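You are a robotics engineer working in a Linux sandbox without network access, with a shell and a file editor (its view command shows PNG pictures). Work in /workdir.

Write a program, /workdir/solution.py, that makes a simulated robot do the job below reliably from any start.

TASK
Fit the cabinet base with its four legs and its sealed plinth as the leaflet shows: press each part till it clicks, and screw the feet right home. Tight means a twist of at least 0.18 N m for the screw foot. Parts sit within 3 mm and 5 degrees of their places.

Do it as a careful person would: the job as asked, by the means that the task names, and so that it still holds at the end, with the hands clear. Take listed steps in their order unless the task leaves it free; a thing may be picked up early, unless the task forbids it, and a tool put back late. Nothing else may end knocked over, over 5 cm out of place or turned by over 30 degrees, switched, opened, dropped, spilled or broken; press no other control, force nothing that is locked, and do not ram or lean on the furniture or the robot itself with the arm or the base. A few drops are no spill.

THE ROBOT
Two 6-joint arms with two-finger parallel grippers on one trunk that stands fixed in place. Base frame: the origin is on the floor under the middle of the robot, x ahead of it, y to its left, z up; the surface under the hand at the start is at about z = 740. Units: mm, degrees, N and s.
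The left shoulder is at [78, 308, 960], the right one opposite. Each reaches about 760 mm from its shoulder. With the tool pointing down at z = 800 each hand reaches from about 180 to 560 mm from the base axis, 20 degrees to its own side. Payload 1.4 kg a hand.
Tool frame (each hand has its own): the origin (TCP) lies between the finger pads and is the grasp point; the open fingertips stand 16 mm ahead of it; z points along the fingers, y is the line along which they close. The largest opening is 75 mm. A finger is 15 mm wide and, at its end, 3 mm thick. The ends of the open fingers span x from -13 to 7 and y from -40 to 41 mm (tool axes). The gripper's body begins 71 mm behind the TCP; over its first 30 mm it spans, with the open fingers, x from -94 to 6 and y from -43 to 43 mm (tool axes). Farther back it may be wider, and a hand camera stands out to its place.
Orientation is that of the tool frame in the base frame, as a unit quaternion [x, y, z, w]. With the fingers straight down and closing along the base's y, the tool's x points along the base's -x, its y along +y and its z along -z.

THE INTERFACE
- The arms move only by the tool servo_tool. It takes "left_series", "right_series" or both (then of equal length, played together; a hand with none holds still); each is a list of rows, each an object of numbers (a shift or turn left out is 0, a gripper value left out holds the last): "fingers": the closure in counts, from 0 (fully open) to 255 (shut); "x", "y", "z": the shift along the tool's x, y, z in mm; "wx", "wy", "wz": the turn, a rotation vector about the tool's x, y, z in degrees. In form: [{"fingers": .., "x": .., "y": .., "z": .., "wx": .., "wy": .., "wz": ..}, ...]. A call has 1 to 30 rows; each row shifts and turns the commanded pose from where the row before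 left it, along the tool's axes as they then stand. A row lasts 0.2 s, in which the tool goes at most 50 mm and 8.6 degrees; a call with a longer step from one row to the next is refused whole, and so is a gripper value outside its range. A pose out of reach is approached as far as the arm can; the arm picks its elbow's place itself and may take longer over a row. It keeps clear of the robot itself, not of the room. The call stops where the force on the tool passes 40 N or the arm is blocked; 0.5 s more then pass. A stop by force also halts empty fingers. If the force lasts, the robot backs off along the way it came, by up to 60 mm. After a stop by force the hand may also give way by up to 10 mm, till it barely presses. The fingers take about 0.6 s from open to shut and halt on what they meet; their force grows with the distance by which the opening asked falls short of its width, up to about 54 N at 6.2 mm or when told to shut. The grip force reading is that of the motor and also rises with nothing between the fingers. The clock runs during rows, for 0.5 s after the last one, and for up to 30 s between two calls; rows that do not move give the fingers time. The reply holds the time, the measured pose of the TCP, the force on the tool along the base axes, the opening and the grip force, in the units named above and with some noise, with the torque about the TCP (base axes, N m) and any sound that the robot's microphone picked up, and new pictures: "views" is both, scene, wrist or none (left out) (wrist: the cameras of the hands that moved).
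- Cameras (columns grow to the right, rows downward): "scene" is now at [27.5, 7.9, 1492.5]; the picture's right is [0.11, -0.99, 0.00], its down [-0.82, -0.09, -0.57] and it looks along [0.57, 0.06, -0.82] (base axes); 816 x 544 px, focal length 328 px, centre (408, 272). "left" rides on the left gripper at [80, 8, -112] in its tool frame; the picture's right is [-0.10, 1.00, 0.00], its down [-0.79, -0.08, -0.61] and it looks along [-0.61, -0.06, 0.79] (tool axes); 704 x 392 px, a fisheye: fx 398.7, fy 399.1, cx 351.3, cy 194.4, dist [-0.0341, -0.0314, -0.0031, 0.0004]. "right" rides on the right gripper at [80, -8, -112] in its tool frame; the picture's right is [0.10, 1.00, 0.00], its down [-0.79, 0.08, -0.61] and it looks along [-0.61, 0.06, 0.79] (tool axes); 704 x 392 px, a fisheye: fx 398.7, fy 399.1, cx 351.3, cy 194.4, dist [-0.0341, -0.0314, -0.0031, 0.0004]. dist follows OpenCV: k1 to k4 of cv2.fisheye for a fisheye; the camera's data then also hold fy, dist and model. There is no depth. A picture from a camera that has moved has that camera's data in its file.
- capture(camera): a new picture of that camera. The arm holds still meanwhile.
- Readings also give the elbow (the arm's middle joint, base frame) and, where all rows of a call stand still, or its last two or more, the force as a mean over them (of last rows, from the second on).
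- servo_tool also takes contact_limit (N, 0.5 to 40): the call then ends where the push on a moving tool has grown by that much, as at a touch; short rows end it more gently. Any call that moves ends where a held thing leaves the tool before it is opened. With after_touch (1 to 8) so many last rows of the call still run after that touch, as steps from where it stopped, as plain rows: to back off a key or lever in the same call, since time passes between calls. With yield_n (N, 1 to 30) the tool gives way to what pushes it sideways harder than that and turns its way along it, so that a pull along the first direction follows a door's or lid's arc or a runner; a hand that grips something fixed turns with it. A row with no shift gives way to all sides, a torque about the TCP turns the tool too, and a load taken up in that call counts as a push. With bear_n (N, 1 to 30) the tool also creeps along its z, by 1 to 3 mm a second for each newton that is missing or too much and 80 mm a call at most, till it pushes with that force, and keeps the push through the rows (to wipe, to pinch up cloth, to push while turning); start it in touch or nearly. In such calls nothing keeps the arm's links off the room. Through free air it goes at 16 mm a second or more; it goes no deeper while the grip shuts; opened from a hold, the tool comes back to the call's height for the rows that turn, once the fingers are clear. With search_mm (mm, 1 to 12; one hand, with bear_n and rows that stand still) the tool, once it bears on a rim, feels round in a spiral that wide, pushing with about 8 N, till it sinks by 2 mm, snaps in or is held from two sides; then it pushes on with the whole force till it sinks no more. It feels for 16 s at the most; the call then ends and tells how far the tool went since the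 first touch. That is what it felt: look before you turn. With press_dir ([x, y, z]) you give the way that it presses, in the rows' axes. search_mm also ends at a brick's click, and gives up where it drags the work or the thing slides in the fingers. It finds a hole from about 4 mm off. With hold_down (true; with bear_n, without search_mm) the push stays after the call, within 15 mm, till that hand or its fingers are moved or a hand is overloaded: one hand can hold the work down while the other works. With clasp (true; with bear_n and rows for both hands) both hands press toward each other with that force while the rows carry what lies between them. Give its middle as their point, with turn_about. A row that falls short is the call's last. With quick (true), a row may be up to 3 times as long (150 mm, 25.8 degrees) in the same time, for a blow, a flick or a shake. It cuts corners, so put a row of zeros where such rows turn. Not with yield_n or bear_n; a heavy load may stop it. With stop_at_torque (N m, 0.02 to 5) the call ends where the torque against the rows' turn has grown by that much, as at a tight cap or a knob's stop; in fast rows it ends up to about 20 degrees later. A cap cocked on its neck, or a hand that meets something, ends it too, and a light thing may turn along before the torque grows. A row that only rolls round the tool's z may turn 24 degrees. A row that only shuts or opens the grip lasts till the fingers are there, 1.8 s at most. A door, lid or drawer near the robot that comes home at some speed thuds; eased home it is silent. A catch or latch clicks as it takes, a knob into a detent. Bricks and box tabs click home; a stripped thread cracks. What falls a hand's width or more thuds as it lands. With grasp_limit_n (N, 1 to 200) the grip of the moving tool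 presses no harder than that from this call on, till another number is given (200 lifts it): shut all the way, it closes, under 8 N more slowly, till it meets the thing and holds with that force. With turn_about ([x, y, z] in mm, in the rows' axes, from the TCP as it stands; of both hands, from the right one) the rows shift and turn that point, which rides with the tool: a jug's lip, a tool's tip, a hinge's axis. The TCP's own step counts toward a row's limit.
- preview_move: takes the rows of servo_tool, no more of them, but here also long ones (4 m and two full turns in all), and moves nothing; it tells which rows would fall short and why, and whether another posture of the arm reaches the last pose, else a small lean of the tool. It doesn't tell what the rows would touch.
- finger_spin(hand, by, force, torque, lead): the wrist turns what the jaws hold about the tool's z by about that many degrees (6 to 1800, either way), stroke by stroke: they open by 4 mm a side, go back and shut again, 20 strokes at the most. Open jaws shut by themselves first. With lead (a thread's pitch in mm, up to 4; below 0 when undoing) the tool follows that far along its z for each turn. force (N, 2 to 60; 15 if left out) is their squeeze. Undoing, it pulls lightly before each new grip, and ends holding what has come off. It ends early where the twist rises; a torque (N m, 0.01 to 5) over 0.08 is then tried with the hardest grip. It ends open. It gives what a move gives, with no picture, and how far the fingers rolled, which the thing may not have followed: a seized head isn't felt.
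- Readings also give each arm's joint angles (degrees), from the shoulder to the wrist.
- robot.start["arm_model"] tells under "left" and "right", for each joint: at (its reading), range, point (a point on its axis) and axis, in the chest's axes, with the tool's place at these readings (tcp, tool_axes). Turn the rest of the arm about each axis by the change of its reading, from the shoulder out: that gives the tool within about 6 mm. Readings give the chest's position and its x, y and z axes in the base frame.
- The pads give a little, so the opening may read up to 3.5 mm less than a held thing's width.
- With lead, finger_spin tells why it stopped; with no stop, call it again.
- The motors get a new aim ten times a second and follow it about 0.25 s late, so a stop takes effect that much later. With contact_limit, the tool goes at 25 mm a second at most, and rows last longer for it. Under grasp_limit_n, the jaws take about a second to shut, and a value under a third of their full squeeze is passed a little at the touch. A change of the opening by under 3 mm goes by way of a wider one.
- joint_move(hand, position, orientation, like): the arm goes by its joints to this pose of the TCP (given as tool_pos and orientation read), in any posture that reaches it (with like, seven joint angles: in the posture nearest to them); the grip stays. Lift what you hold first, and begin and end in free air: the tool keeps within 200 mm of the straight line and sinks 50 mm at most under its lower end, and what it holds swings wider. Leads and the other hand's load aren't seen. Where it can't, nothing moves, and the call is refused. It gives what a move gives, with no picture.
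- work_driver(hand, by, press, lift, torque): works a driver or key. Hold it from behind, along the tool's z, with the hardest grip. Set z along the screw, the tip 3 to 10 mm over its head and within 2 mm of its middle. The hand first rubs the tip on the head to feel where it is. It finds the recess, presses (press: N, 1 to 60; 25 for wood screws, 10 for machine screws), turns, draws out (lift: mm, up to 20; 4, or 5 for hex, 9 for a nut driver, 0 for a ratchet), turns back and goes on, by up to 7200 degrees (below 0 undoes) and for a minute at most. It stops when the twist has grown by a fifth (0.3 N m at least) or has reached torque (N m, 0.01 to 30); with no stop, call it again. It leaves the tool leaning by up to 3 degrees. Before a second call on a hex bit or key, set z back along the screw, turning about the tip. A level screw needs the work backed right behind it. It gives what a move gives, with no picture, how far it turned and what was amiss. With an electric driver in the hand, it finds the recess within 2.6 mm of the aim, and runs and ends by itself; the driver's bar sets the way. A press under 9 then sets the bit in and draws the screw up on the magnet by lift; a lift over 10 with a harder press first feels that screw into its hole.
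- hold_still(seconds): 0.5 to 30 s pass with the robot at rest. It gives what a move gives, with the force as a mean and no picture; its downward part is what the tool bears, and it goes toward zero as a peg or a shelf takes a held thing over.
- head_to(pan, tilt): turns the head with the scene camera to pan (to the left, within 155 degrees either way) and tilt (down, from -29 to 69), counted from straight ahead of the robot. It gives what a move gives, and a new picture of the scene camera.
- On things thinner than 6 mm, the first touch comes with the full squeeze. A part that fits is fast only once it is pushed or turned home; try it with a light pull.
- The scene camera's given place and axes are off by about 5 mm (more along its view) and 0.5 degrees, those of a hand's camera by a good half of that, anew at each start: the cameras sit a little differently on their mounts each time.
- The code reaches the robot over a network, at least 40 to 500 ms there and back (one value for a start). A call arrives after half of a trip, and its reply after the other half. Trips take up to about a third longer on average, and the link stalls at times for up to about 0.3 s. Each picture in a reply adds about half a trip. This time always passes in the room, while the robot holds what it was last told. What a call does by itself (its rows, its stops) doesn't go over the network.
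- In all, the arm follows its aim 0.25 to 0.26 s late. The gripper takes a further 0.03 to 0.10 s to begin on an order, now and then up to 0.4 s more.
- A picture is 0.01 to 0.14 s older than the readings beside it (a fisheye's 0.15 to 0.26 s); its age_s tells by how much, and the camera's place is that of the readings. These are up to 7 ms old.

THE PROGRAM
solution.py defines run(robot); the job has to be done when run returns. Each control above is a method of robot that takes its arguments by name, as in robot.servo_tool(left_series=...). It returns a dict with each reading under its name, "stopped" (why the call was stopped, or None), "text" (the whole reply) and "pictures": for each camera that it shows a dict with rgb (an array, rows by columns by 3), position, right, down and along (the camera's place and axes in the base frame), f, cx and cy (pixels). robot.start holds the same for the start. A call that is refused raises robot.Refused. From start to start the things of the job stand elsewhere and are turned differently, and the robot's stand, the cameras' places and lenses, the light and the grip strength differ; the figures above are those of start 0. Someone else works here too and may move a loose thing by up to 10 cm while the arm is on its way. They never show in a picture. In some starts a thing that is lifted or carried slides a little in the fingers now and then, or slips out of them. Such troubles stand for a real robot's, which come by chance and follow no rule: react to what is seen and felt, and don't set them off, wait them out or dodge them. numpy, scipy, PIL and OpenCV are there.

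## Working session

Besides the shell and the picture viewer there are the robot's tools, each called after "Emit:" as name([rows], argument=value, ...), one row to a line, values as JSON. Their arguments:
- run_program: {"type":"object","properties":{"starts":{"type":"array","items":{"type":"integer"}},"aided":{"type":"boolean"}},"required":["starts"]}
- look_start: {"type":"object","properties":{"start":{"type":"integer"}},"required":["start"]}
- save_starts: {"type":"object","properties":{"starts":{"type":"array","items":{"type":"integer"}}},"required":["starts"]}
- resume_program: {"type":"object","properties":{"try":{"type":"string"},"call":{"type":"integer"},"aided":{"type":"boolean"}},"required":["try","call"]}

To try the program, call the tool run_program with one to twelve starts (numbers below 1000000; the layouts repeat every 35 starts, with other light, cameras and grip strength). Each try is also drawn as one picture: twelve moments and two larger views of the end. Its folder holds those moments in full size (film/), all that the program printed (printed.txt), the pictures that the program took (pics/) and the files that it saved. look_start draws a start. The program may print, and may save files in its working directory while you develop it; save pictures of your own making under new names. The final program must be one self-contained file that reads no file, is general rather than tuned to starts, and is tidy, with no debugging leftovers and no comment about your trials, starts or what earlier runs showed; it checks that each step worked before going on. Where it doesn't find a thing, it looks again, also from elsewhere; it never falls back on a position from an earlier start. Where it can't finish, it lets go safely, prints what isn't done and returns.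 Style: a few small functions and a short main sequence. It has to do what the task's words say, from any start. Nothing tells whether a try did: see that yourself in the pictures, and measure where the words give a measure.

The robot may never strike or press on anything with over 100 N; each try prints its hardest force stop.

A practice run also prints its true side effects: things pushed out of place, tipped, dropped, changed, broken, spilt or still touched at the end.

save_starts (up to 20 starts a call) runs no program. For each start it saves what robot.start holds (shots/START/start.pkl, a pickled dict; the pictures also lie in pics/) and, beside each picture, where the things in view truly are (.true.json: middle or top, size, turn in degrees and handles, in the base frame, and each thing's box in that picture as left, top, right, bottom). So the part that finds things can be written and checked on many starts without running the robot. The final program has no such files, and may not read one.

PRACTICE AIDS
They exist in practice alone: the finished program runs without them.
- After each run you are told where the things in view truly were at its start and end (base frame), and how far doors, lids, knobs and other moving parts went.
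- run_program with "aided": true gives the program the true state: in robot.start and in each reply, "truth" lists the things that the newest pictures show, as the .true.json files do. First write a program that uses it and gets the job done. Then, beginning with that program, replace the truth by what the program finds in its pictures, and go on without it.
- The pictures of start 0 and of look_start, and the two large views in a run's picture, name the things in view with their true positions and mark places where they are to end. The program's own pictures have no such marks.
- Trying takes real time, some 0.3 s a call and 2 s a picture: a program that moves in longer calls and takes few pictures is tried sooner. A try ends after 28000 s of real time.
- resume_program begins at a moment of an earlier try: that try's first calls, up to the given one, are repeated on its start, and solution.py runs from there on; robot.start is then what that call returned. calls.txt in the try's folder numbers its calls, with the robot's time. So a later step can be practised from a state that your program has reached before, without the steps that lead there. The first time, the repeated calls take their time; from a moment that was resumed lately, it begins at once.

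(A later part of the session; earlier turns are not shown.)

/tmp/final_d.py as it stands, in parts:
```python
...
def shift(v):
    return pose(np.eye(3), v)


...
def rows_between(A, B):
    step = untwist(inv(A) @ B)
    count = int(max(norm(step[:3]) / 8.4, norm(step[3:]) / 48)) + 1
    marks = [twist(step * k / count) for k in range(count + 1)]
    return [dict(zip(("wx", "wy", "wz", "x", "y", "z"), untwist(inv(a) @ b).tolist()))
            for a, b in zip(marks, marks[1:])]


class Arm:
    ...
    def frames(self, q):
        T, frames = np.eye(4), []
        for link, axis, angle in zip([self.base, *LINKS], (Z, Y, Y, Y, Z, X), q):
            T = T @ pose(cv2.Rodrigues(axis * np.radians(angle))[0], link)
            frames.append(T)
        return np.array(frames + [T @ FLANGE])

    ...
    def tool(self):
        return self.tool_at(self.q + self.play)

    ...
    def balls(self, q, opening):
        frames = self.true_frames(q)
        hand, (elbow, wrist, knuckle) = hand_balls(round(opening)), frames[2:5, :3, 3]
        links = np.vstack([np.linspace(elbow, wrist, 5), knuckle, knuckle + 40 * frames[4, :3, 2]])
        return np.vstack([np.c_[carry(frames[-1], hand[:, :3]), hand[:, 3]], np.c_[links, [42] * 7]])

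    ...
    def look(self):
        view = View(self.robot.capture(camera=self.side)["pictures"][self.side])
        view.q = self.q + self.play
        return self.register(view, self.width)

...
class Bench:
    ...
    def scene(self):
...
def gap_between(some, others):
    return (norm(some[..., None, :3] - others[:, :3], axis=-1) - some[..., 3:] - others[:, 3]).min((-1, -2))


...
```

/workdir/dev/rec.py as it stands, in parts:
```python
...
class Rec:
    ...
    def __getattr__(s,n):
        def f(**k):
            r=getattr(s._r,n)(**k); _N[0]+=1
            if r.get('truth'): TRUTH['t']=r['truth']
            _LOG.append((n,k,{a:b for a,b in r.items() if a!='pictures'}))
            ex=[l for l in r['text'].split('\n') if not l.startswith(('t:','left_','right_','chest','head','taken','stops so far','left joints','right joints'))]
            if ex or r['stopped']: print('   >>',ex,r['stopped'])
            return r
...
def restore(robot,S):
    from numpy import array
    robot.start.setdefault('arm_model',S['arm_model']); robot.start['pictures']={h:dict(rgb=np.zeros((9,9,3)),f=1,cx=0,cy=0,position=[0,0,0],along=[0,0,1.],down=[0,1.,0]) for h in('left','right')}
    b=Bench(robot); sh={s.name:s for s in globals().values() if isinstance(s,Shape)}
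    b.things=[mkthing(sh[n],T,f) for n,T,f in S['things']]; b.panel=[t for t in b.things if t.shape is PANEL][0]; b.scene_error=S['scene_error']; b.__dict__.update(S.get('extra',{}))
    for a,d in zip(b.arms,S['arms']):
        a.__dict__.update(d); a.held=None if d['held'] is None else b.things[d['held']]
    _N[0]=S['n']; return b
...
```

View /tmp/m.png

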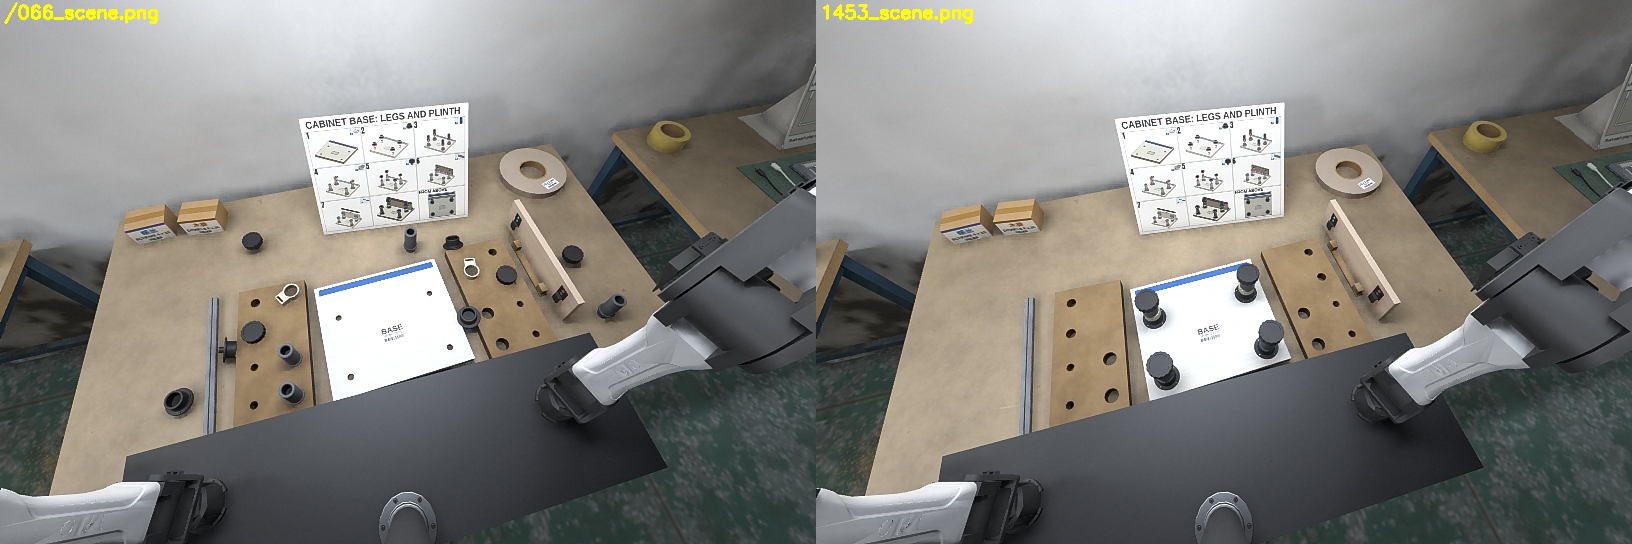

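Emit:
run_program(starts=[139,143], aided=true)

```text
start 139: the program ran to its end; ended at 308 s after 125 calls; force stops 0; side effects: none; picture: runs/039_start139/film.png
truly, at the start (base frame, mm): cabinet base panel middle [385.0, -101.0, 749.0], turned -91.0 degrees; plinth clip middle [440.0, 139.0, 773.0], turned 81.0 degrees; plinth clip middle [454.0, -336.0, 773.0], turned -103.0 degrees; plinth board middle [364.0, -552.0, 792.0], turned 178.0 degrees; leg socket middle [299.0, 343.0, 768.0], turned 73.0 degrees; leg tube middle [253.0, 130.0, 786.0], turned -89.0 degrees; screw foot middle [411.0, 219.0, 762.0], turned -89.0 degrees; leg socket middle [231.0, -269.0, 768.0], turned 138.0 degrees; leg tube middle [598.0, -144.0, 779.0], turned 34.0 degrees; screw foot middle [410.0, -416.0, 762.0], turned -91.0 degrees; leg socket middle [445.0, 395.0, 758.0], turned -135.0 degrees; leg tube middle [600.0, 178.0, 758.0], turned 118.0 degrees; screw foot middle [635.0, 127.0, 759.0], turned -171.0 degrees; leg socket middle [330.0, -415.0, 771.0], turned -91.0 degrees; leg tube middle [331.0, -330.0, 786.0], turned -91.0 degrees; screw foot middle [581.0, -386.0, 759.0], turned 86.0 degrees
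truly, at the end (base frame, mm): cabinet base panel middle [385.0, -101.0, 749.0], turned -91.0 degrees; plinth clip middle [440.0, 139.0, 773.0], turned 81.0 degrees; plinth clip middle [454.0, -336.0, 773.0], turned -103.0 degrees; plinth board middle [364.0, -552.0, 792.0], turned 178.0 degrees; leg tube middle [253.0, 130.0, 786.0], turned -89.0 degrees; screw foot middle [411.0, 219.0, 762.0], turned -89.0 degrees; leg socket middle [231.0, -269.0, 768.0], turned 138.0 degrees; leg tube middle [598.0, -144.0, 779.0], turned 34.0 degrees; screw foot middle [410.0, -416.0, 762.0], turned -91.0 degrees; leg socket middle [432.0, 14.0, 765.0], turned 163.0 degrees; leg tube middle [600.0, 178.0, 758.0], turned 118.0 degrees; screw foot middle [635.0, 127.0, 759.0], turned -171.0 degrees; leg socket middle [330.0, -415.0, 771.0], turned -91.0 degrees; leg tube middle [331.0, -330.0, 786.0], turned -91.0 degrees; screw foot middle [581.0, -386.0, 759.0], turned 86.0 degrees; plinth seal middle [390.0, 353.0, 748.0], turned 12.0 degrees
EXC k
    checkpoint(bench)  #DBG
    ~~~~~~~~~~^^^^^^^
  File "solution.py", line 2295, in checkpoint
    if _LOG[-1][2]['t']>TMAX or sum(t.home for t in b.things)>=NMAX: raise KeyError('stop')
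                                                                     ^^^^^^^^^^^^^^^^^^^^^^
KeyError: 'stop'

start 143: the program ran to its end; ended at 302 s after 129 calls; force stops 0; side effects: none; picture: runs/039_start143/film.png
truly, at the start (base frame, mm): cabinet base panel middle [329.0, -52.0, 749.0], turned -88.0 degrees; plinth clip middle [455.0, 171.0, 773.0], turned 33.0 degrees; plinth clip middle [412.0, -284.0, 773.0], turned -100.0 degrees; plinth board middle [392.0, -455.0, 792.0], turned -178.0 degrees; leg socket middle [267.0, 418.0, 757.0], turned -122.0 degrees; leg tube middle [214.0, 176.0, 786.0], turned -92.0 degrees; screw foot middle [377.0, 257.0, 762.0], turned -92.0 degrees; leg socket middle [291.0, -235.0, 769.0], turned -175.0 degrees; leg tube middle [225.0, -567.0, 779.0], turned -123.0 degrees; screw foot middle [372.0, -366.0, 762.0], turned -88.0 degrees; leg socket middle [353.0, 318.0, 764.0], turned -63.0 degrees; leg tube middle [294.0, 174.0, 786.0], turned -92.0 degrees; screw foot middle [648.0, 257.0, 759.0], turned -2.0 degrees; leg socket middle [508.0, -271.0, 760.0], turned -55.0 degrees; leg tube middle [534.0, -157.0, 779.0], turned 121.0 degrees; screw foot middle [388.0, -562.0, 759.0], turned -69.0 degrees
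truly, at the end (base frame, mm): cabinet base panel middle [329.0, -53.0, 749.0], turned -88.0 degrees; plinth clip middle [455.0, 171.0, 773.0], turned 33.0 degrees; plinth board middle [392.0, -455.0, 792.0], turned -178.0 degrees; leg socket middle [267.0, 418.0, 757.0], turned -122.0 degrees; leg tube middle [214.0, 176.0, 786.0], turned -92.0 degrees; screw foot middle [377.0, 257.0, 762.0], turned -92.0 degrees; leg socket middle [290.0, -235.0, 769.0], turned -175.0 degrees; leg tube middle [225.0, -567.0, 779.0], turned -123.0 degrees; leg socket middle [353.0, 318.0, 764.0], turned -63.0 degrees; leg tube middle [294.0, 174.0, 786.0], turned -92.0 degrees; screw foot middle [648.0, 257.0, 759.0], turned -2.0 degrees; leg socket middle [369.0, 63.0, 765.0], turned -5.0 degrees; leg tube middle [534.0, -157.0, 779.0], turned 121.0 degrees; plinth seal middle [345.0, 360.0, 748.0], turned 1.0 degrees; leg kitting board middle [336.0, 218.0, 752.0], turned -92.0 degrees; leg kitting board middle [330.0, -328.0, 752.0], turned -88.0 degrees
EXC k
    checkpoint(bench)  #DBG
    ~~~~~~~~~~^^^^^^^
  File "solution.py", line 2295, in checkpoint
    if _LOG[-1][2]['t']>TMAX or sum(t.home for t in b.things)>=NMAX: raise KeyError('stop')
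                                                                     ^^^^^^^^^^^^^^^^^^^^^^
KeyError: 'stop'
```

```bash
cd /workdir; grep "long\|hooks" runs/039_start143/log.txt; grep -n -A14 "def tones" src/c_views.py; sed -n 1,75p src/g_survey.py; W=150 dev/lg.sh 039_start139 96 125; ls runs/039_start1{39,43}/*.pkl; cat > dev/m15.py <<'E'
@harness
def run(robot):
    b=restore(robot,STATE); L,R=b.arms
    _print(robot.start['text'][:600])
    for a in b.arms: a.aim=a.q.copy(); _print(a.side,a.q,a.tool[:3,3],a.force,a.width)
    _print('gap',gap_between(L.balls(L.q,L.width),R.balls(R.q,R.width)))
    for a in b.arms:
      for d in (10*Z,-10*Z,10*X,-10*X,10*Y,-10*Y):
        T=a.frames(a.q)[-1]; rows=rows_between(T,shift(d)@T)*3
        r=robot.preview_move(**{a.side+'_series':rows}); _print(a.side,d,r['text'][:220].replace('\n',' '))
    b.scene(); L.look(); R.look()
E
sed -i "s/if ex or r\['stopped'\]: print('   >>',ex,r\['stopped'\])/if ex or r.get('stopped'): print('   >>',ex,r.get('stopped'))/" dev/rec.py
dev/mk.sh dev/m15.py $(ls runs/039_start139/state*.pkl | head -1)
```

```text
[99] hooks [np.float64(-1.62), np.float64(1.19)]
[99] long plinth board 0.78 [   0.1    0.1 -178.4  382.8 -460.3  790.7]
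[99] long sealing strip 0.67 [ -0.1  -0.1   0.2 337.1 360.5 744.8]
53:    def tones(self, bare):
54-        """Maps of the picture's warmth and brightness, which are 0 and 1 at points of bare table."""
55-        colours = sample(self.rgb, self.project(bare))[self.sees(bare)]
56-        table = np.median(colours if len(colours) > 9 else self.rgb[self.free > 0], 0) + 10
57-        red, green, blue = np.moveaxis((self.rgb + 10) / table, 2, 0)
58-        return (red - blue) / (red + blue), green.copy()
59-
60-    @lru_cache(6)
61-    def slopes(self, blur):
62-        """The direction of the brightness gradient; its length nears 1 on a distinct edge."""
63-        grey = cv2.GaussianBlur(np.sqrt(self.rgb.mean(2) + 20), (0, 0), blur)
64-        change = np.dstack(np.gradient(grey)[::-1]) * (blur + 1)
65-        size = np.sqrt((change ** 2).sum(2) + 0.15 ** 2)
66-        return np.float32(change * (self.free / size)[..., None])
67-
# ---------------------------------------------------------------- finding the large things

def best_boxes(plan, height, length, width, count):
    """The poses of the level rectangles of a plan view that stand out most from all round them."""
    plan, long, wide, best = cv2.pyrDown(np.float32(plan)), round(length / CELL / 2), round(width / CELL / 2), []
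    for angle in np.arange(0, 180, 1.5):
        warp = cv2.getRotationMatrix2D((225, 106), angle, 1) + [[0, 0, 25], [0, 0, 144]]
        turned = cv2.warpAffine(plan, warp, (500, 500), borderMode=cv2.BORDER_REPLICATE)
        sides, ends = cv2.blur(turned, (long, 3)), cv2.blur(turned, (3, wide))
        score = (cv2.blur(turned, (long, wide | 1))
                 - np.maximum(*(np.roll(sides, way * (wide // 2 + 3), 0) for way in (-1, 1))) * 0.8
                 - sum(np.roll(ends, way * (long // 2 + 2), 1) for way in (-1, 1)) * 0.1)
        for _ in range(count):
            _, top, _, at = cv2.minMaxLoc(score)
            best.append((-top, angle, plan_points(2 * cv2.invertAffineTransform(warp) @ [*at, 1], height)))
            cv2.circle(score, at, 35, -1, -1)
    poses = []
    for _, angle, centre in sorted(best, key=lambda box: box[0]):
        if all(norm(centre - T[:3, 3]) > width + 30 for T in poses):
            poses.append(shift(centre) @ turn(Z * (90 - angle)))
    return poses[:count]


def opened(mask, size):
    return cv2.morphologyEx(np.uint8(mask), cv2.MORPH_OPEN, np.ones((size, size)))


def grey_map(bench, view):
    """How much each pixel has the colour of the grey parts (0 to 1)."""
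    warmth, brightness = view.tones(bench.bare)
    return (np.clip((-0.04 - warmth) / 0.05, 0, 1) * (warmth > -0.35) * (brightness < 1.3)).astype(np.float32)


def overview(bench):
    """A scene picture of the table's top alone, with the arms out of the way."""
    for arm in bench.arms:
        park(bench, arm)
    scene = bench.scene()
    warmth, brightness = scene.tones(bench.panel.at + disc(100, 4) * [2, 7, 0])
    plain = plan_view(scene, np.float32((abs(cv2.blur(warmth, (3, 3))) < 0.04) & (brightness > 0.6)), TABLE) > 0.5
    cells = patches(opened(plan_view(scene, warmth, TABLE) > 0, 5) | opened(plain, 9), 5000)
    points = [plan_points(patch, TABLE) for patch in cells]
    points = np.vstack([patch for patch in points if norm(patch.mean(0) - bench.panel.at) < 650])
    (x0, y0, _), (x1, y1, _) = np.percentile(points, (0.2, 99.5), axis=0)
    bench.table = np.array([(x0, y0, TABLE), (x0, y1, TABLE), (x1, y1, TABLE), (x1, y0, TABLE)])
    scene.free *= cv2.fillConvexPoly(0 * scene.free, np.int32(scene.project(bench.table)), 1)
    bare = plan_points(CELLS, TABLE)[::5, ::5][plain[::5, ::5]]
    bench.bare = bare[scene.sees(bare)]
    return scene


def find_furnishings(bench, scene):
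    """Finds the two trays and the leaflet, which the hands have to keep off."""
    warmth, brightness = scene.tones(bench.bare)
    from_panel = PANEL.distance(carry(inv(bench.panel.T), plan_points(CELLS, TABLE)))
    brown = np.clip((warmth - 0.02) / 0.06, 0, 1) + 0.6 * grey_map(bench, scene) * (brightness < 0.95) * scene.free
    trays = best_boxes(plan_view(scene, brown, TABLE + 25) * (from_panel < 260), TABLE + 25, 320, 160, 2)
    bench.things += [Thing(TRAY, fit([scene], TRAY, T, (0.1, 0.1, 3, 9, 9, 0.1), (4, 3, 2)).T) for T in trays]
    paper = plan_view(scene, scene.free * (warmth < -0.08) * (brightness > 1), TABLE) * (from_panel > 25)
    for cells in patches(cv2.blur(paper, (7, 7)) > 0.45, 3000):
        points = plan_points(cells, TABLE)
        a, b = (points[np.argmin(points @ [1, side, 0])] for side in (-0.6, 0.6))
        if norm(a - b) > 300:
            bench.things.append(Thing(LEAFLET, aligned((a + b) / 2, Z, np.cross(a - b, Z))))


def unexplained(view, things):
    """A mask of the pixels that show none of these things."""
    rest = copy(view)
    rest.free = np.ones_like(view.free)
    for thing in things:
        rest.hide(carry(thing.T, thing.shape.points), 1)
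    return rest.free


[96] looked right 10 485 12 [0. 0. 0. 0. 0. 0. 0. 0. 0. 0.]
[97] hooks [np.float64(0.0), np.float64(3.38)]
[97] long plinth board 0.68 [-0.3 0.4 178.3 360.1 -555. 792.]
[97] long sealing strip 0.57 [0.2 0.2 12. 385.4 354.6 747.6]
[97] part leg tube 0.81 [594.2 -144. 778.3] 0 True
[97] part leg tube 0.8 [326.2 -326. 784.8] 0 True
[97] part leg socket 0.8 [325.1 -411.9 771.7] 1 True
[97] part screw foot 0.75 [407.4 220.5 762.] 0 True
[97] part leg tube 0.73 [247.9 131.7 785.6] 0 True
[97] part screw foot 0.73 [404.5 -413.9 762.5] 1 True
[97] part leg socket 0.72 [294.2 345.1 769.4] 0 True
[97] part leg socket 0.7 [226. -265.3 768.] 9 True
[97] part screw foot 0.7 [631.7 128.5 757.7] 0 True
[97] part leg socket 0.69 [441.2 396.3 759.6] 1 True
[97] part screw foot 0.69 [576.4 -384.2 757.7] 2 True
[97] part leg tube 0.26 [573.3 172.7 770.6] 4 False
[97] part leg socket 0.25 [164.5 343.2 768.6] 4 False
[97] part leg tube 0.25 [170.6 -258.7 774.6] 7 False
[97] part leg socket 0.22 [161. 313.5 751.8] 4 False
[97] part plinth clip 0.76 [441.1 -332.6 771.9] 0 True
[97] part plinth clip 0.73 [443.3 140.1 771.9] 0 True
[97] part leg tube 0.28 [577.5 172.5 773.] 4 False
[97] part leg tube 0.2 [174.9 316.9 784.2] 6 False
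[97] part leg tube 0.17 [172.5 359.1 788.2] 4 False
[97] part leg tube 0.42 [596.1 179.4 760.] 86 False
[97] part leg tube 0.35 [171.5 323.5 761.] 87 False
[97] part leg tube 0.26 [170.7 361.5 780.2] 55 False
[102] looked left 1 42 2 [0.]
[103] part leg tube 0.3 [571.3 170. 776.] 6 False
[103] part leg tube 0.3 [571.3 170. 776.] 6 False
[103] part leg tube 0.63 [597.5 179.4 757.1] 93 True
[104] == t 265.1 cpu 65 home 0
[104] choose leg socket [[27, 20, 21, 22], [26, 102, 20, 42], [36, 30, 31, 28], [28, 99, 22, 39]] [11, 10, 7, 10] [18, 11, 17, 11] (1, 2, 3, 0)
[104] plan leg socket left [-115. 45.] pitch 10 [-1.6 0. 18.4] 38
[106] pick leg socket left [441.2 396.3 759.6] 1 0.63 [-0.5 0. -0. 0.2 -0.3 -0.5]
[111] grip 36.7 [-0. -0.1 0.3 -0.2 -0.2 1.6]
[113] inhand 0.69 [0.4 0.1 -0. 1.8 -0. -0.3] 36.7
[115] panel 0.81 148 [-0.1 -0.1 -0.2 0.1 0.4 -0.3]
[115] inhand 0.65 [-0. -0.1 0. 0.3 0. -0.4] 36.7
[116] poised [-1. 2.4 -0.4] rot [0.3 0.3 0.2] F [-1.3 2.3 1.2] [([432, 17, 779], 164, 1)]
[118] panel 0.86 116 [-0.1 0. -0. 0.4 0.4 0.2]
[118] inhand 0.65 [-0.1 0. 0. -0.2 -0. 0.2] 36.7
[118] poised [-0.4 0.7 0.7] rot [-0.1 -0.2 -0.2] F [0.7 -1.2 -0.3] [([432, 15, 780], 164, 0)]
[119] dip 0 [-0.8 0.1 7.8] rot [-0.3 -0.4 -0.2] F [1.7 -0.8 0.5] 
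[120] >> ['heard: snap'] None
[120] bear 0 [-1.4 0.3 0.6] rot [0. -0.2 -0.3] F [-0.1 0.6 3.2] 
[125] == t 307.8 cpu 72 home 1
[125] Traceback (most recent call last):
 File "solution.py", line 2275, in run
 try: main(Rec(robot))
 ~~~~^^^^^^^^^^^^
 File "solution.py", line 2302, in run
 _run(robot)
 ~~~~^^^^^^^
 File "solution.py", line 2218, in run
 work(bench)
 ~~~~^^^^^^^
 File "solution.py", line 2206, in work
 checkpoint(bench) #DBG
 ~~~~~~~~~~^^^^^^^
 File "solution.py", line 2295, in checkpoint
 if _LOG[-1][2]['t']>TMAX or sum(t.home for t in b.things)>=NMAX: raise KeyError('stop')
 ^^^^^^^^^^^^^^^^^^^^^^
KeyError: 'stop'

[125] real 409.84884428977966 cpu 71.66710830900001 pics 49
runs/039_start139/log.pkl
runs/039_start139/state0104.pkl
runs/039_start139/state0125.pkl
runs/039_start143/log.pkl
runs/039_start143/state0100.pkl
runs/039_start143/state0129.pkl
```

Emit:
resume_program(try="038_start139", call=120)

```text
start 139: the program ran to its end; ended at 330 s after 15 calls; force stops 0; side effects: pl socket2 is still touched; picture: runs/040_start139/film.png
truly, at the start (base frame, mm): cabinet base panel middle [385.0, -101.0, 749.0], turned -91.0 degrees; plinth clip middle [440.0, 139.0, 773.0], turned 81.0 degrees; plinth clip middle [454.0, -336.0, 773.0], turned -103.0 degrees; plinth board middle [364.0, -552.0, 792.0], turned 178.0 degrees; leg socket middle [299.0, 343.0, 768.0], turned 73.0 degrees; leg tube middle [253.0, 130.0, 786.0], turned -89.0 degrees; screw foot middle [411.0, 219.0, 762.0], turned -89.0 degrees; leg socket middle [231.0, -269.0, 768.0], turned 138.0 degrees; leg tube middle [598.0, -144.0, 779.0], turned 34.0 degrees; screw foot middle [410.0, -416.0, 762.0], turned -91.0 degrees; leg socket middle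 [445.0, 395.0, 758.0], turned -135.0 degrees; leg tube middle [600.0, 178.0, 758.0], turned 118.0 degrees; screw foot middle [635.0, 127.0, 759.0], turned -171.0 degrees; leg socket middle [330.0, -415.0, 771.0], turned -91.0 degrees; leg tube middle [331.0, -330.0, 786.0], turned -91.0 degrees; screw foot middle [581.0, -386.0, 759.0], turned 86.0 degrees
truly, at the end (base frame, mm): cabinet base panel middle [385.0, -101.0, 749.0], turned -91.0 degrees; plinth clip middle [440.0, 139.0, 773.0], turned 81.0 degrees; plinth clip middle [454.0, -336.0, 773.0], turned -103.0 degrees; plinth board middle [364.0, -552.0, 792.0], turned 178.0 degrees; leg tube middle [253.0, 130.0, 786.0], turned -89.0 degrees; screw foot middle [411.0, 219.0, 762.0], turned -89.0 degrees; leg socket middle [231.0, -269.0, 768.0], turned 138.0 degrees; leg tube middle [598.0, -144.0, 779.0], turned 34.0 degrees; screw foot middle [410.0, -416.0, 762.0], turned -91.0 degrees; leg socket middle [427.0, 9.0, 776.0], turned 168.0 degrees; leg tube middle [600.0, 178.0, 758.0], turned 118.0 degrees; screw foot middle [635.0, 127.0, 759.0], turned -171.0 degrees; leg socket middle [330.0, -415.0, 771.0], turned -91.0 degrees; leg tube middle [331.0, -330.0, 786.0], turned -91.0 degrees; screw foot middle [581.0, -386.0, 759.0], turned 86.0 degrees; plinth seal middle [390.0, 352.0, 748.0], turned 12.0 degrees
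t: 326.9
left_tool_pos: [434.1, 15.9, 809.2]
left_orientation: [0.368, 0.925, -0.031, 0.084]
left_force: [3.4, 1.1, 6.2]
left_torque: [0.06, 0.05, -0.03]
left_grip_width: 4.7
left_grasp_force: 58.1
left_joint angles: [37.5, 51.8, 0.0, 68.0, 49.9, 89.1, -5.8]
left_elbow: [240.9, 162.0, 1123.0]
right_tool_pos: [320.1, -37.1, 882.9]
right_orientation: [0.66, -0.653, 0.236, -0.287]
right_force: [-0.2, -0.7, 1.2]
right_torque: [-0.01, 0.01, -0.04]
right_grip_width: 75.1
right_grasp_force: 0.1
right_joint angles: [63.9, 14.9, 0.0, 123.4, 15.1, 125.9, -35.4]
right_elbow: [99.0, -221.1, 1215.1]
left j
left [-37.5  51.8 -22.   49.9  -0.9   5.8] [430.2  18.  807.4] [3.4 1.1 6.2] 4.7
right [ 63.9  14.9  33.4  15.1 -35.9 -35.4] [319.5 -48.2 870. ] [-0.2 -0.7  1.2] 75.1
gap 45.275026325242294
left [ 0.  0. 10.] every row is in reach
left [ -0.  -0. -10.] every row is in reach
left [10.  0.  0.] every row is in reach
left [-10.  -0.  -0.] every row is in reach
left [ 0. 10.  0.] every row is in reach
left [ -0. -10.  -0.] every row is in reach
right [ 0.  0. 10.] every row is in reach
right [ -0.  -0. -10.] every row is in reach
right [10.  0.  0.] every row is in reach
right [-10.  -0.  -0.] every row is in reach
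right [ 0. 10.  0.] every row is in reach
right [ -0. -10.  -0.] every row is in reach
```

```bash
cd /workdir; cp /tmp/final_d.py /workdir/solution.py; wc -l src/*.py; cat src/d_arm.py
```

```text
    96 src/a_geometry.py
   149 src/b_shapes.py
   202 src/c_views.py
   244 src/d_arm.py
   164 src/e_bench.py
   119 src/f_calibrate.py
   389 src/g_survey.py
   289 src/h_grasp.py
   189 src/i_insert.py
   112 src/j_screw.py
    79 src/k_plinth.py
   196 src/l_main.py
  2228 total
# ---------------------------------------------------------------- one arm

JOINTS = [0, 1, 3, 4, 5, 6]                           # where the six joints are in the readings
UPRIGHT = np.array([0, 0, 90, 0, 90, 0])              # the readings from which angles count here
LINKS = np.array([(20, 0, 0), (0, 0, 264), (245, 0, 60), (74, 0, 0), (0, 0, 0)], float)
FLANGE = twist([0, 90, 0, 166.3, 0, -44])
STIFFNESS = np.radians([80, 80, 80, 11, 10, 10]) * 1000   # N mm a degree
SLACK = np.array([0.28, 0.7, 0.55, 0.42, 0.45, 0.42])     # lag from friction
BACKLASH = np.array([0.17, 0.05, 0, 0.02, 0.055, 0.065])
SAG = np.array([0, 0.18, 0, 0.5, 1.1, 0])                 # for each 100 mm of the hand's lever
FINGER = np.array([(16, -7, 2.5), (3, -16, 4.8), (-10, -25, 7), (-28, -40, 14),
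                   (-50, -70, 23), (-53, -94, 24), (-62, -94, 24)])   # sections: z, x of the back edge, thickness
OPEN = 75.0
PINCH = np.array([0, 0, 9.0])    # the point of the tool that is laid on a gripped thing


def finger_corners(side, opening, sections):
    return np.array([(x, side * (opening / 2 + y), z) for z, back, thick in sections
                     for x in np.linspace(6, back, 2 + int(-back // 12)) for y in (0, thick)])


@cache
def hand_balls(opening):
    """Balls (x, y, z, radius) that stand for the hand, in its tool frame."""
    fingers = np.vstack([finger_corners(side, opening, FINGER) for side in (-1, 1)])
    body = [(x, y, -82, 20) for x in (-12, -44, -76) for y in (-28, 0, 28)]
    return np.vstack([np.c_[fingers, np.zeros(len(fingers))], body,
                      [(-44, 0, -125, 34), (20, 0, -125, 14), (50, 0, -125, 14), (90, 0, -124, 27)]])


def rows_between(A, B):
    step = untwist(inv(A) @ B)
    count = int(max(norm(step[:3]) / 8.4, norm(step[3:]) / 48)) + 1
    marks = [twist(step * k / count) for k in range(count + 1)]
    return [dict(zip(("wx", "wy", "wz", "x", "y", "z"), untwist(inv(a) @ b).tolist()))
            for a, b in zip(marks, marks[1:])]


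class Arm:
    """One arm: its calibrated kinematics, its camera, and moves that allow for joint friction."""

    def __init__(self, robot, side):
        self.robot, self.side = robot, side
        self.outward = 1 if side == "left" else -1
        self.base = np.array([60, 300 * self.outward, 960.0])
        self.signs = np.array([-self.outward, 1, 1, 1, self.outward, -self.outward])
        ranges = np.array(robot.start["arm_model"][side]["range"])[JOINTS]
        self.limits = np.sort((ranges.T - UPRIGHT) * self.signs, 0)
        self.errors = np.zeros((4, 6))  # the joints' offsets and sags, twists of the base and the camera
        self.lean, self.play = np.zeros(6), np.zeros(6)   # taken-up friction and backlash
        self.held, self.grip, self.span = None, None, 0   # the thing in the hand, its pose there, its width
        self.source, self.clicks = None, 0                # where that thing was taken from; its clicks
        self.watching = False   # whether it stands ready to look at the other hand's work
        self.read(robot.start)
        self.aim = self.q.copy()
        self.mount = inv(self.frames(self.q)[-1]) @ View(robot.start["pictures"][side]).T

    # kinematics

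    def frames(self, q):
        T, frames = np.eye(4), []
        for link, axis, angle in zip([self.base, *LINKS], (Z, Y, Y, Y, Z, X), q):
            T = T @ pose(cv2.Rodrigues(axis * np.radians(angle))[0], link)
            frames.append(T)
        return np.array(frames + [T @ FLANGE])

    def jacobian(self, q, point=(0, 0, 0)):
        """How a point of the tool (mm) and the tool's turn follow each joint, per radian."""
        frames = self.frames(q)
        axes = frames[range(6), :3, [2, 1, 1, 1, 2, 0]]
        return np.c_[np.cross(axes, carry(frames[-1], point) - frames[:6, :3, 3]), axes].T

    def sag(self, angles):
        return -(SAG + self.errors[1]) * self.jacobian(angles, (-35, 0, -100))[2] / 100

    def true_frames(self, q):
        angles = q + self.errors[0]
        mounting = shift(self.base) @ twist(self.errors[2]) @ shift(-self.base)
        return mounting @ self.frames(angles + self.sag(angles))

    def tool_at(self, q):
        return self.true_frames(q)[-1]

    def camera_at(self, q):
        return self.tool_at(q) @ twist(self.errors[3]) @ self.mount

    @property
    def tool(self):
        return self.tool_at(self.q + self.play)

    def joints_for(self, T, margin=0.0):
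        """The joint angles for a tool pose, or None where it is out of reach."""
        flange = inv(shift(self.base) @ twist(self.errors[2])) @ T @ inv(FLANGE)
        wrist = flange[:3, 3]
        plane = turn(Z * heading(wrist))[:3, :3].T
        wrist, (ahead, across, _) = plane @ wrist, (plane @ flange[:3, :3]).T
        pitch, yaw = np.degrees([np.arctan2(-ahead[2], ahead[0]), np.arcsin(ahead[1] * 0.999999)])
        pitch = wrapped(pitch - 45) + 45
        across = (turn(Y * pitch) @ turn(Z * yaw))[:3, :3].T @ across
        span = wrist - LINKS[0] - turn(Y * pitch)[:3, :3] @ LINKS[3]
        upper, fore, length = norm(LINKS[1]), norm(LINKS[2]), norm(span)
        if not 100 < length < upper + fore - 1 - 2.5 * margin:
            return None
        rise = heading(span[::2])
        lift = np.degrees(np.arccos((upper ** 2 + length ** 2 - fore ** 2) / (2 * upper * length)))
        droop = np.degrees(np.arccos((fore ** 2 + length ** 2 - upper ** 2) / (2 * fore * length)))
        shoulder, forearm = 90 - rise - lift, droop - rise + heading(LINKS[2, ::2])
        angles = np.array([-heading(plane[:, 0]), shoulder, forearm - shoulder, pitch - forearm,
                           yaw, heading(across[1:])])
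        q = angles - self.errors[0] - self.sag(angles)
        return q if self.room(q) > margin else None

    def room(self, q):
        """How far the joints are from their limits, both as they read and as they truly stand."""
        both = np.array([q, q + self.errors[0]])
        return min((both - self.limits[0]).min(), (self.limits[1] - both).min())

    def reach(self, T):
        q = self.joints_for(T)
        if q is None:
            raise Setback(f"out of the {self.side} arm's reach")
        return q

    def line(self, A, B, step=10.0, margin=0.0):
        """The joint angles along a straight move of the tool, or None."""
        way = untwist(inv(A) @ B)
        count = int(max(norm(way[3:]), 3 * norm(way[:3])) / step) + 1
        path = [self.joints_for(A @ twist(way * (k + 1) / count), margin) for k in range(count)]
        return None if any(q is None for q in path) else path

    def balls(self, q, opening):
        frames = self.true_frames(q)
        hand, (elbow, wrist, knuckle) = hand_balls(round(opening)), frames[2:5, :3, 3]
        links = np.vstack([np.linspace(elbow, wrist, 5), knuckle, knuckle + 40 * frames[4, :3, 2]])
        return np.vstack([np.c_[carry(frames[-1], hand[:, :3]), hand[:, 3]], np.c_[links, [42] * 7]])

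    # talking to the robot

    def read(self, reply):
        q = (np.array(reply[self.side + "_joint angles"])[JOINTS] - UPRIGHT) * self.signs
        slope = np.radians(self.jacobian(q)[:3])
        miss = reply[self.side + "_tool_pos"] - self.frames(q)[-1, :3, 3]
        self.q = q + slope.T @ solve(slope @ slope.T + 12 * np.eye(3), miss)
        self.width = reply[self.side + "_grip_width"]
        self.force = np.array(reply.get(self.side + "_mean force", reply[self.side + "_force"]))
        self.torque = np.array(reply[self.side + "_torque"])
        self.clicks += any(sound in reply["text"] for sound in ("snap", "click")) - ("pop" in reply["text"])

    def send(self, aims, opening=None, rest=1, **options):
        """Leads the command through these joint angles, one to a row; tells what stopped it, if anything."""
        poses, lead = [self.frames(aim)[-1] for aim in [self.aim, *aims]], self.aim - self.q
        rows = [row for A, B in zip(poses, poses[1:]) for row in rows_between(A, B)]
        rows += [{"x": 0.0} for _ in range(rest)]
        if opening is not None:
            rows[0]["fingers"] = round(255 * (1 - min(opening, OPEN) / OPEN))
        for aim in aims:
            lean = self.lean + aim - self.aim
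            self.aim, self.lean = aim, np.clip(lean, -SLACK, SLACK)
            self.play = np.clip(self.play - (lean - self.lean), -BACKLASH, BACKLASH)
        for first in range(0, len(rows), 30):
            reply = self.robot.servo_tool(**{self.side + "_series": rows[first:first + 30]}, **options)
            self.read(reply)
            if reply["stopped"]:
                self.aim, self.lean = self.q.copy(), np.zeros(6)
                return reply["stopped"]
            if "out of reach" in reply["text"]:
                self.aim = self.q + lead
                return "kept short of its aim"
        return None

    def lead_for(self, q, point, force, torque=(0, 0, 0)):
        """How far the command has to lead for a point of the tool to exert a force and torque (N mm)."""
        return self.jacobian(q, point).T @ np.r_[force, torque] / STIFFNESS

    def burden(self, q):
        return self.lead_for(q, self.grip[:3, 3], self.held.shape.weight * Z) if self.held else np.zeros(6)

    def follow(self, path, opening=None, load=None, **options):
        """Moves through these joint angles, each joint led by as much as friction holds it back.
        A load is a further lead that builds up against a contact; a move without one ends in
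        free air, and so tells how far the robot's command has drifted."""
        aims, lean, last = [], self.lean, self.q + self.play
        for q in path:
            lean = np.clip(lean + SLACK * (q - last) / 0.1, -SLACK, SLACK)
            aims.append(q + (0 if load is None else load) + self.burden(q) + lean * (1 + BACKLASH / SLACK))
            last = q
        stopped = self.send(aims, opening, **options)
        if stopped and "stop_at_torque" not in options:
            raise Setback(f"the {self.side} arm was {stopped}")
        if load is None:
            self.aim = self.aim + 0.6 * np.clip(self.q + self.play - last, -1.5, 1.5)
        return stopped

    def move(self, T, step=10.0, opening=None, load=None):
        """Moves the tool straight to a pose, by a step (mm) a row."""
        path = self.line(self.tool, T, step)
        if path is None:
            raise Setback(f"out of the {self.side} arm's reach")
        self.follow(path, opening, load)

    def settle(self, T):
        """Brings the tool close to a pose, unless it comes down on something."""
        for _ in range(3):
            if apart(T, self.tool) > 2 and self.force[2] < 5:
                self.move(T)

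    def hop(self, T):
        """Lifts the tool and lowers it straight to a pose.  Every joint comes in from one side,
        so that friction acts alike in each hop."""
        end = self.reach(T)
        way = 3 * (end - self.reach(shift(-5 * Z) @ T))
        detour = np.where(way < -0.02, -1, 1) * np.maximum(2 * SLACK - 0.75 * abs(way), 0)
        shares = np.linspace(1, 0, 9)[:, None]
        self.follow([end + way / 2, *(end + shares * way + np.maximum(shares - 0.25, 0) / 0.75 * detour)])

    def relax(self):
        self.send(list(np.linspace(self.aim, self.q, 3)[1:]))
        self.lean = np.zeros(6)

    def set_fingers(self, opening, **options):
        self.send([], opening, rest=2, **options)

    def look(self):
        view = View(self.robot.capture(camera=self.side)["pictures"][self.side])
        view.q = self.q + self.play
        return self.register(view, self.width)

    def hide_in(self, view):
        """Masks this arm in another camera's view."""
        balls = self.balls(self.q, self.width)
        corners = balls[:, None, :3] + balls[:, None, 3:] * np.vstack([np.eye(3), -np.eye(3)])
        for piece in (corners[:-20], corners[-20:-7], corners[-7:]):
            view.hide(piece.reshape(-1, 3), 3)
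        return view

    def register(self, view, opening, margin=3):
        """Gives a view its calibrated pose and masks the hand in it."""
        view.T, view.tool = self.camera_at(view.q), self.tool_at(view.q)
        for side, k in product((-1, 1), range(len(FINGER) - 1)):
            view.hide(carry(view.tool, finger_corners(side, opening, FINGER[k:k + 2])), margin)
        view.hide(carry(view.tool, list(product((6, -94), (-62, 0, 62), (-61, -100)))), margin)
        return view
```

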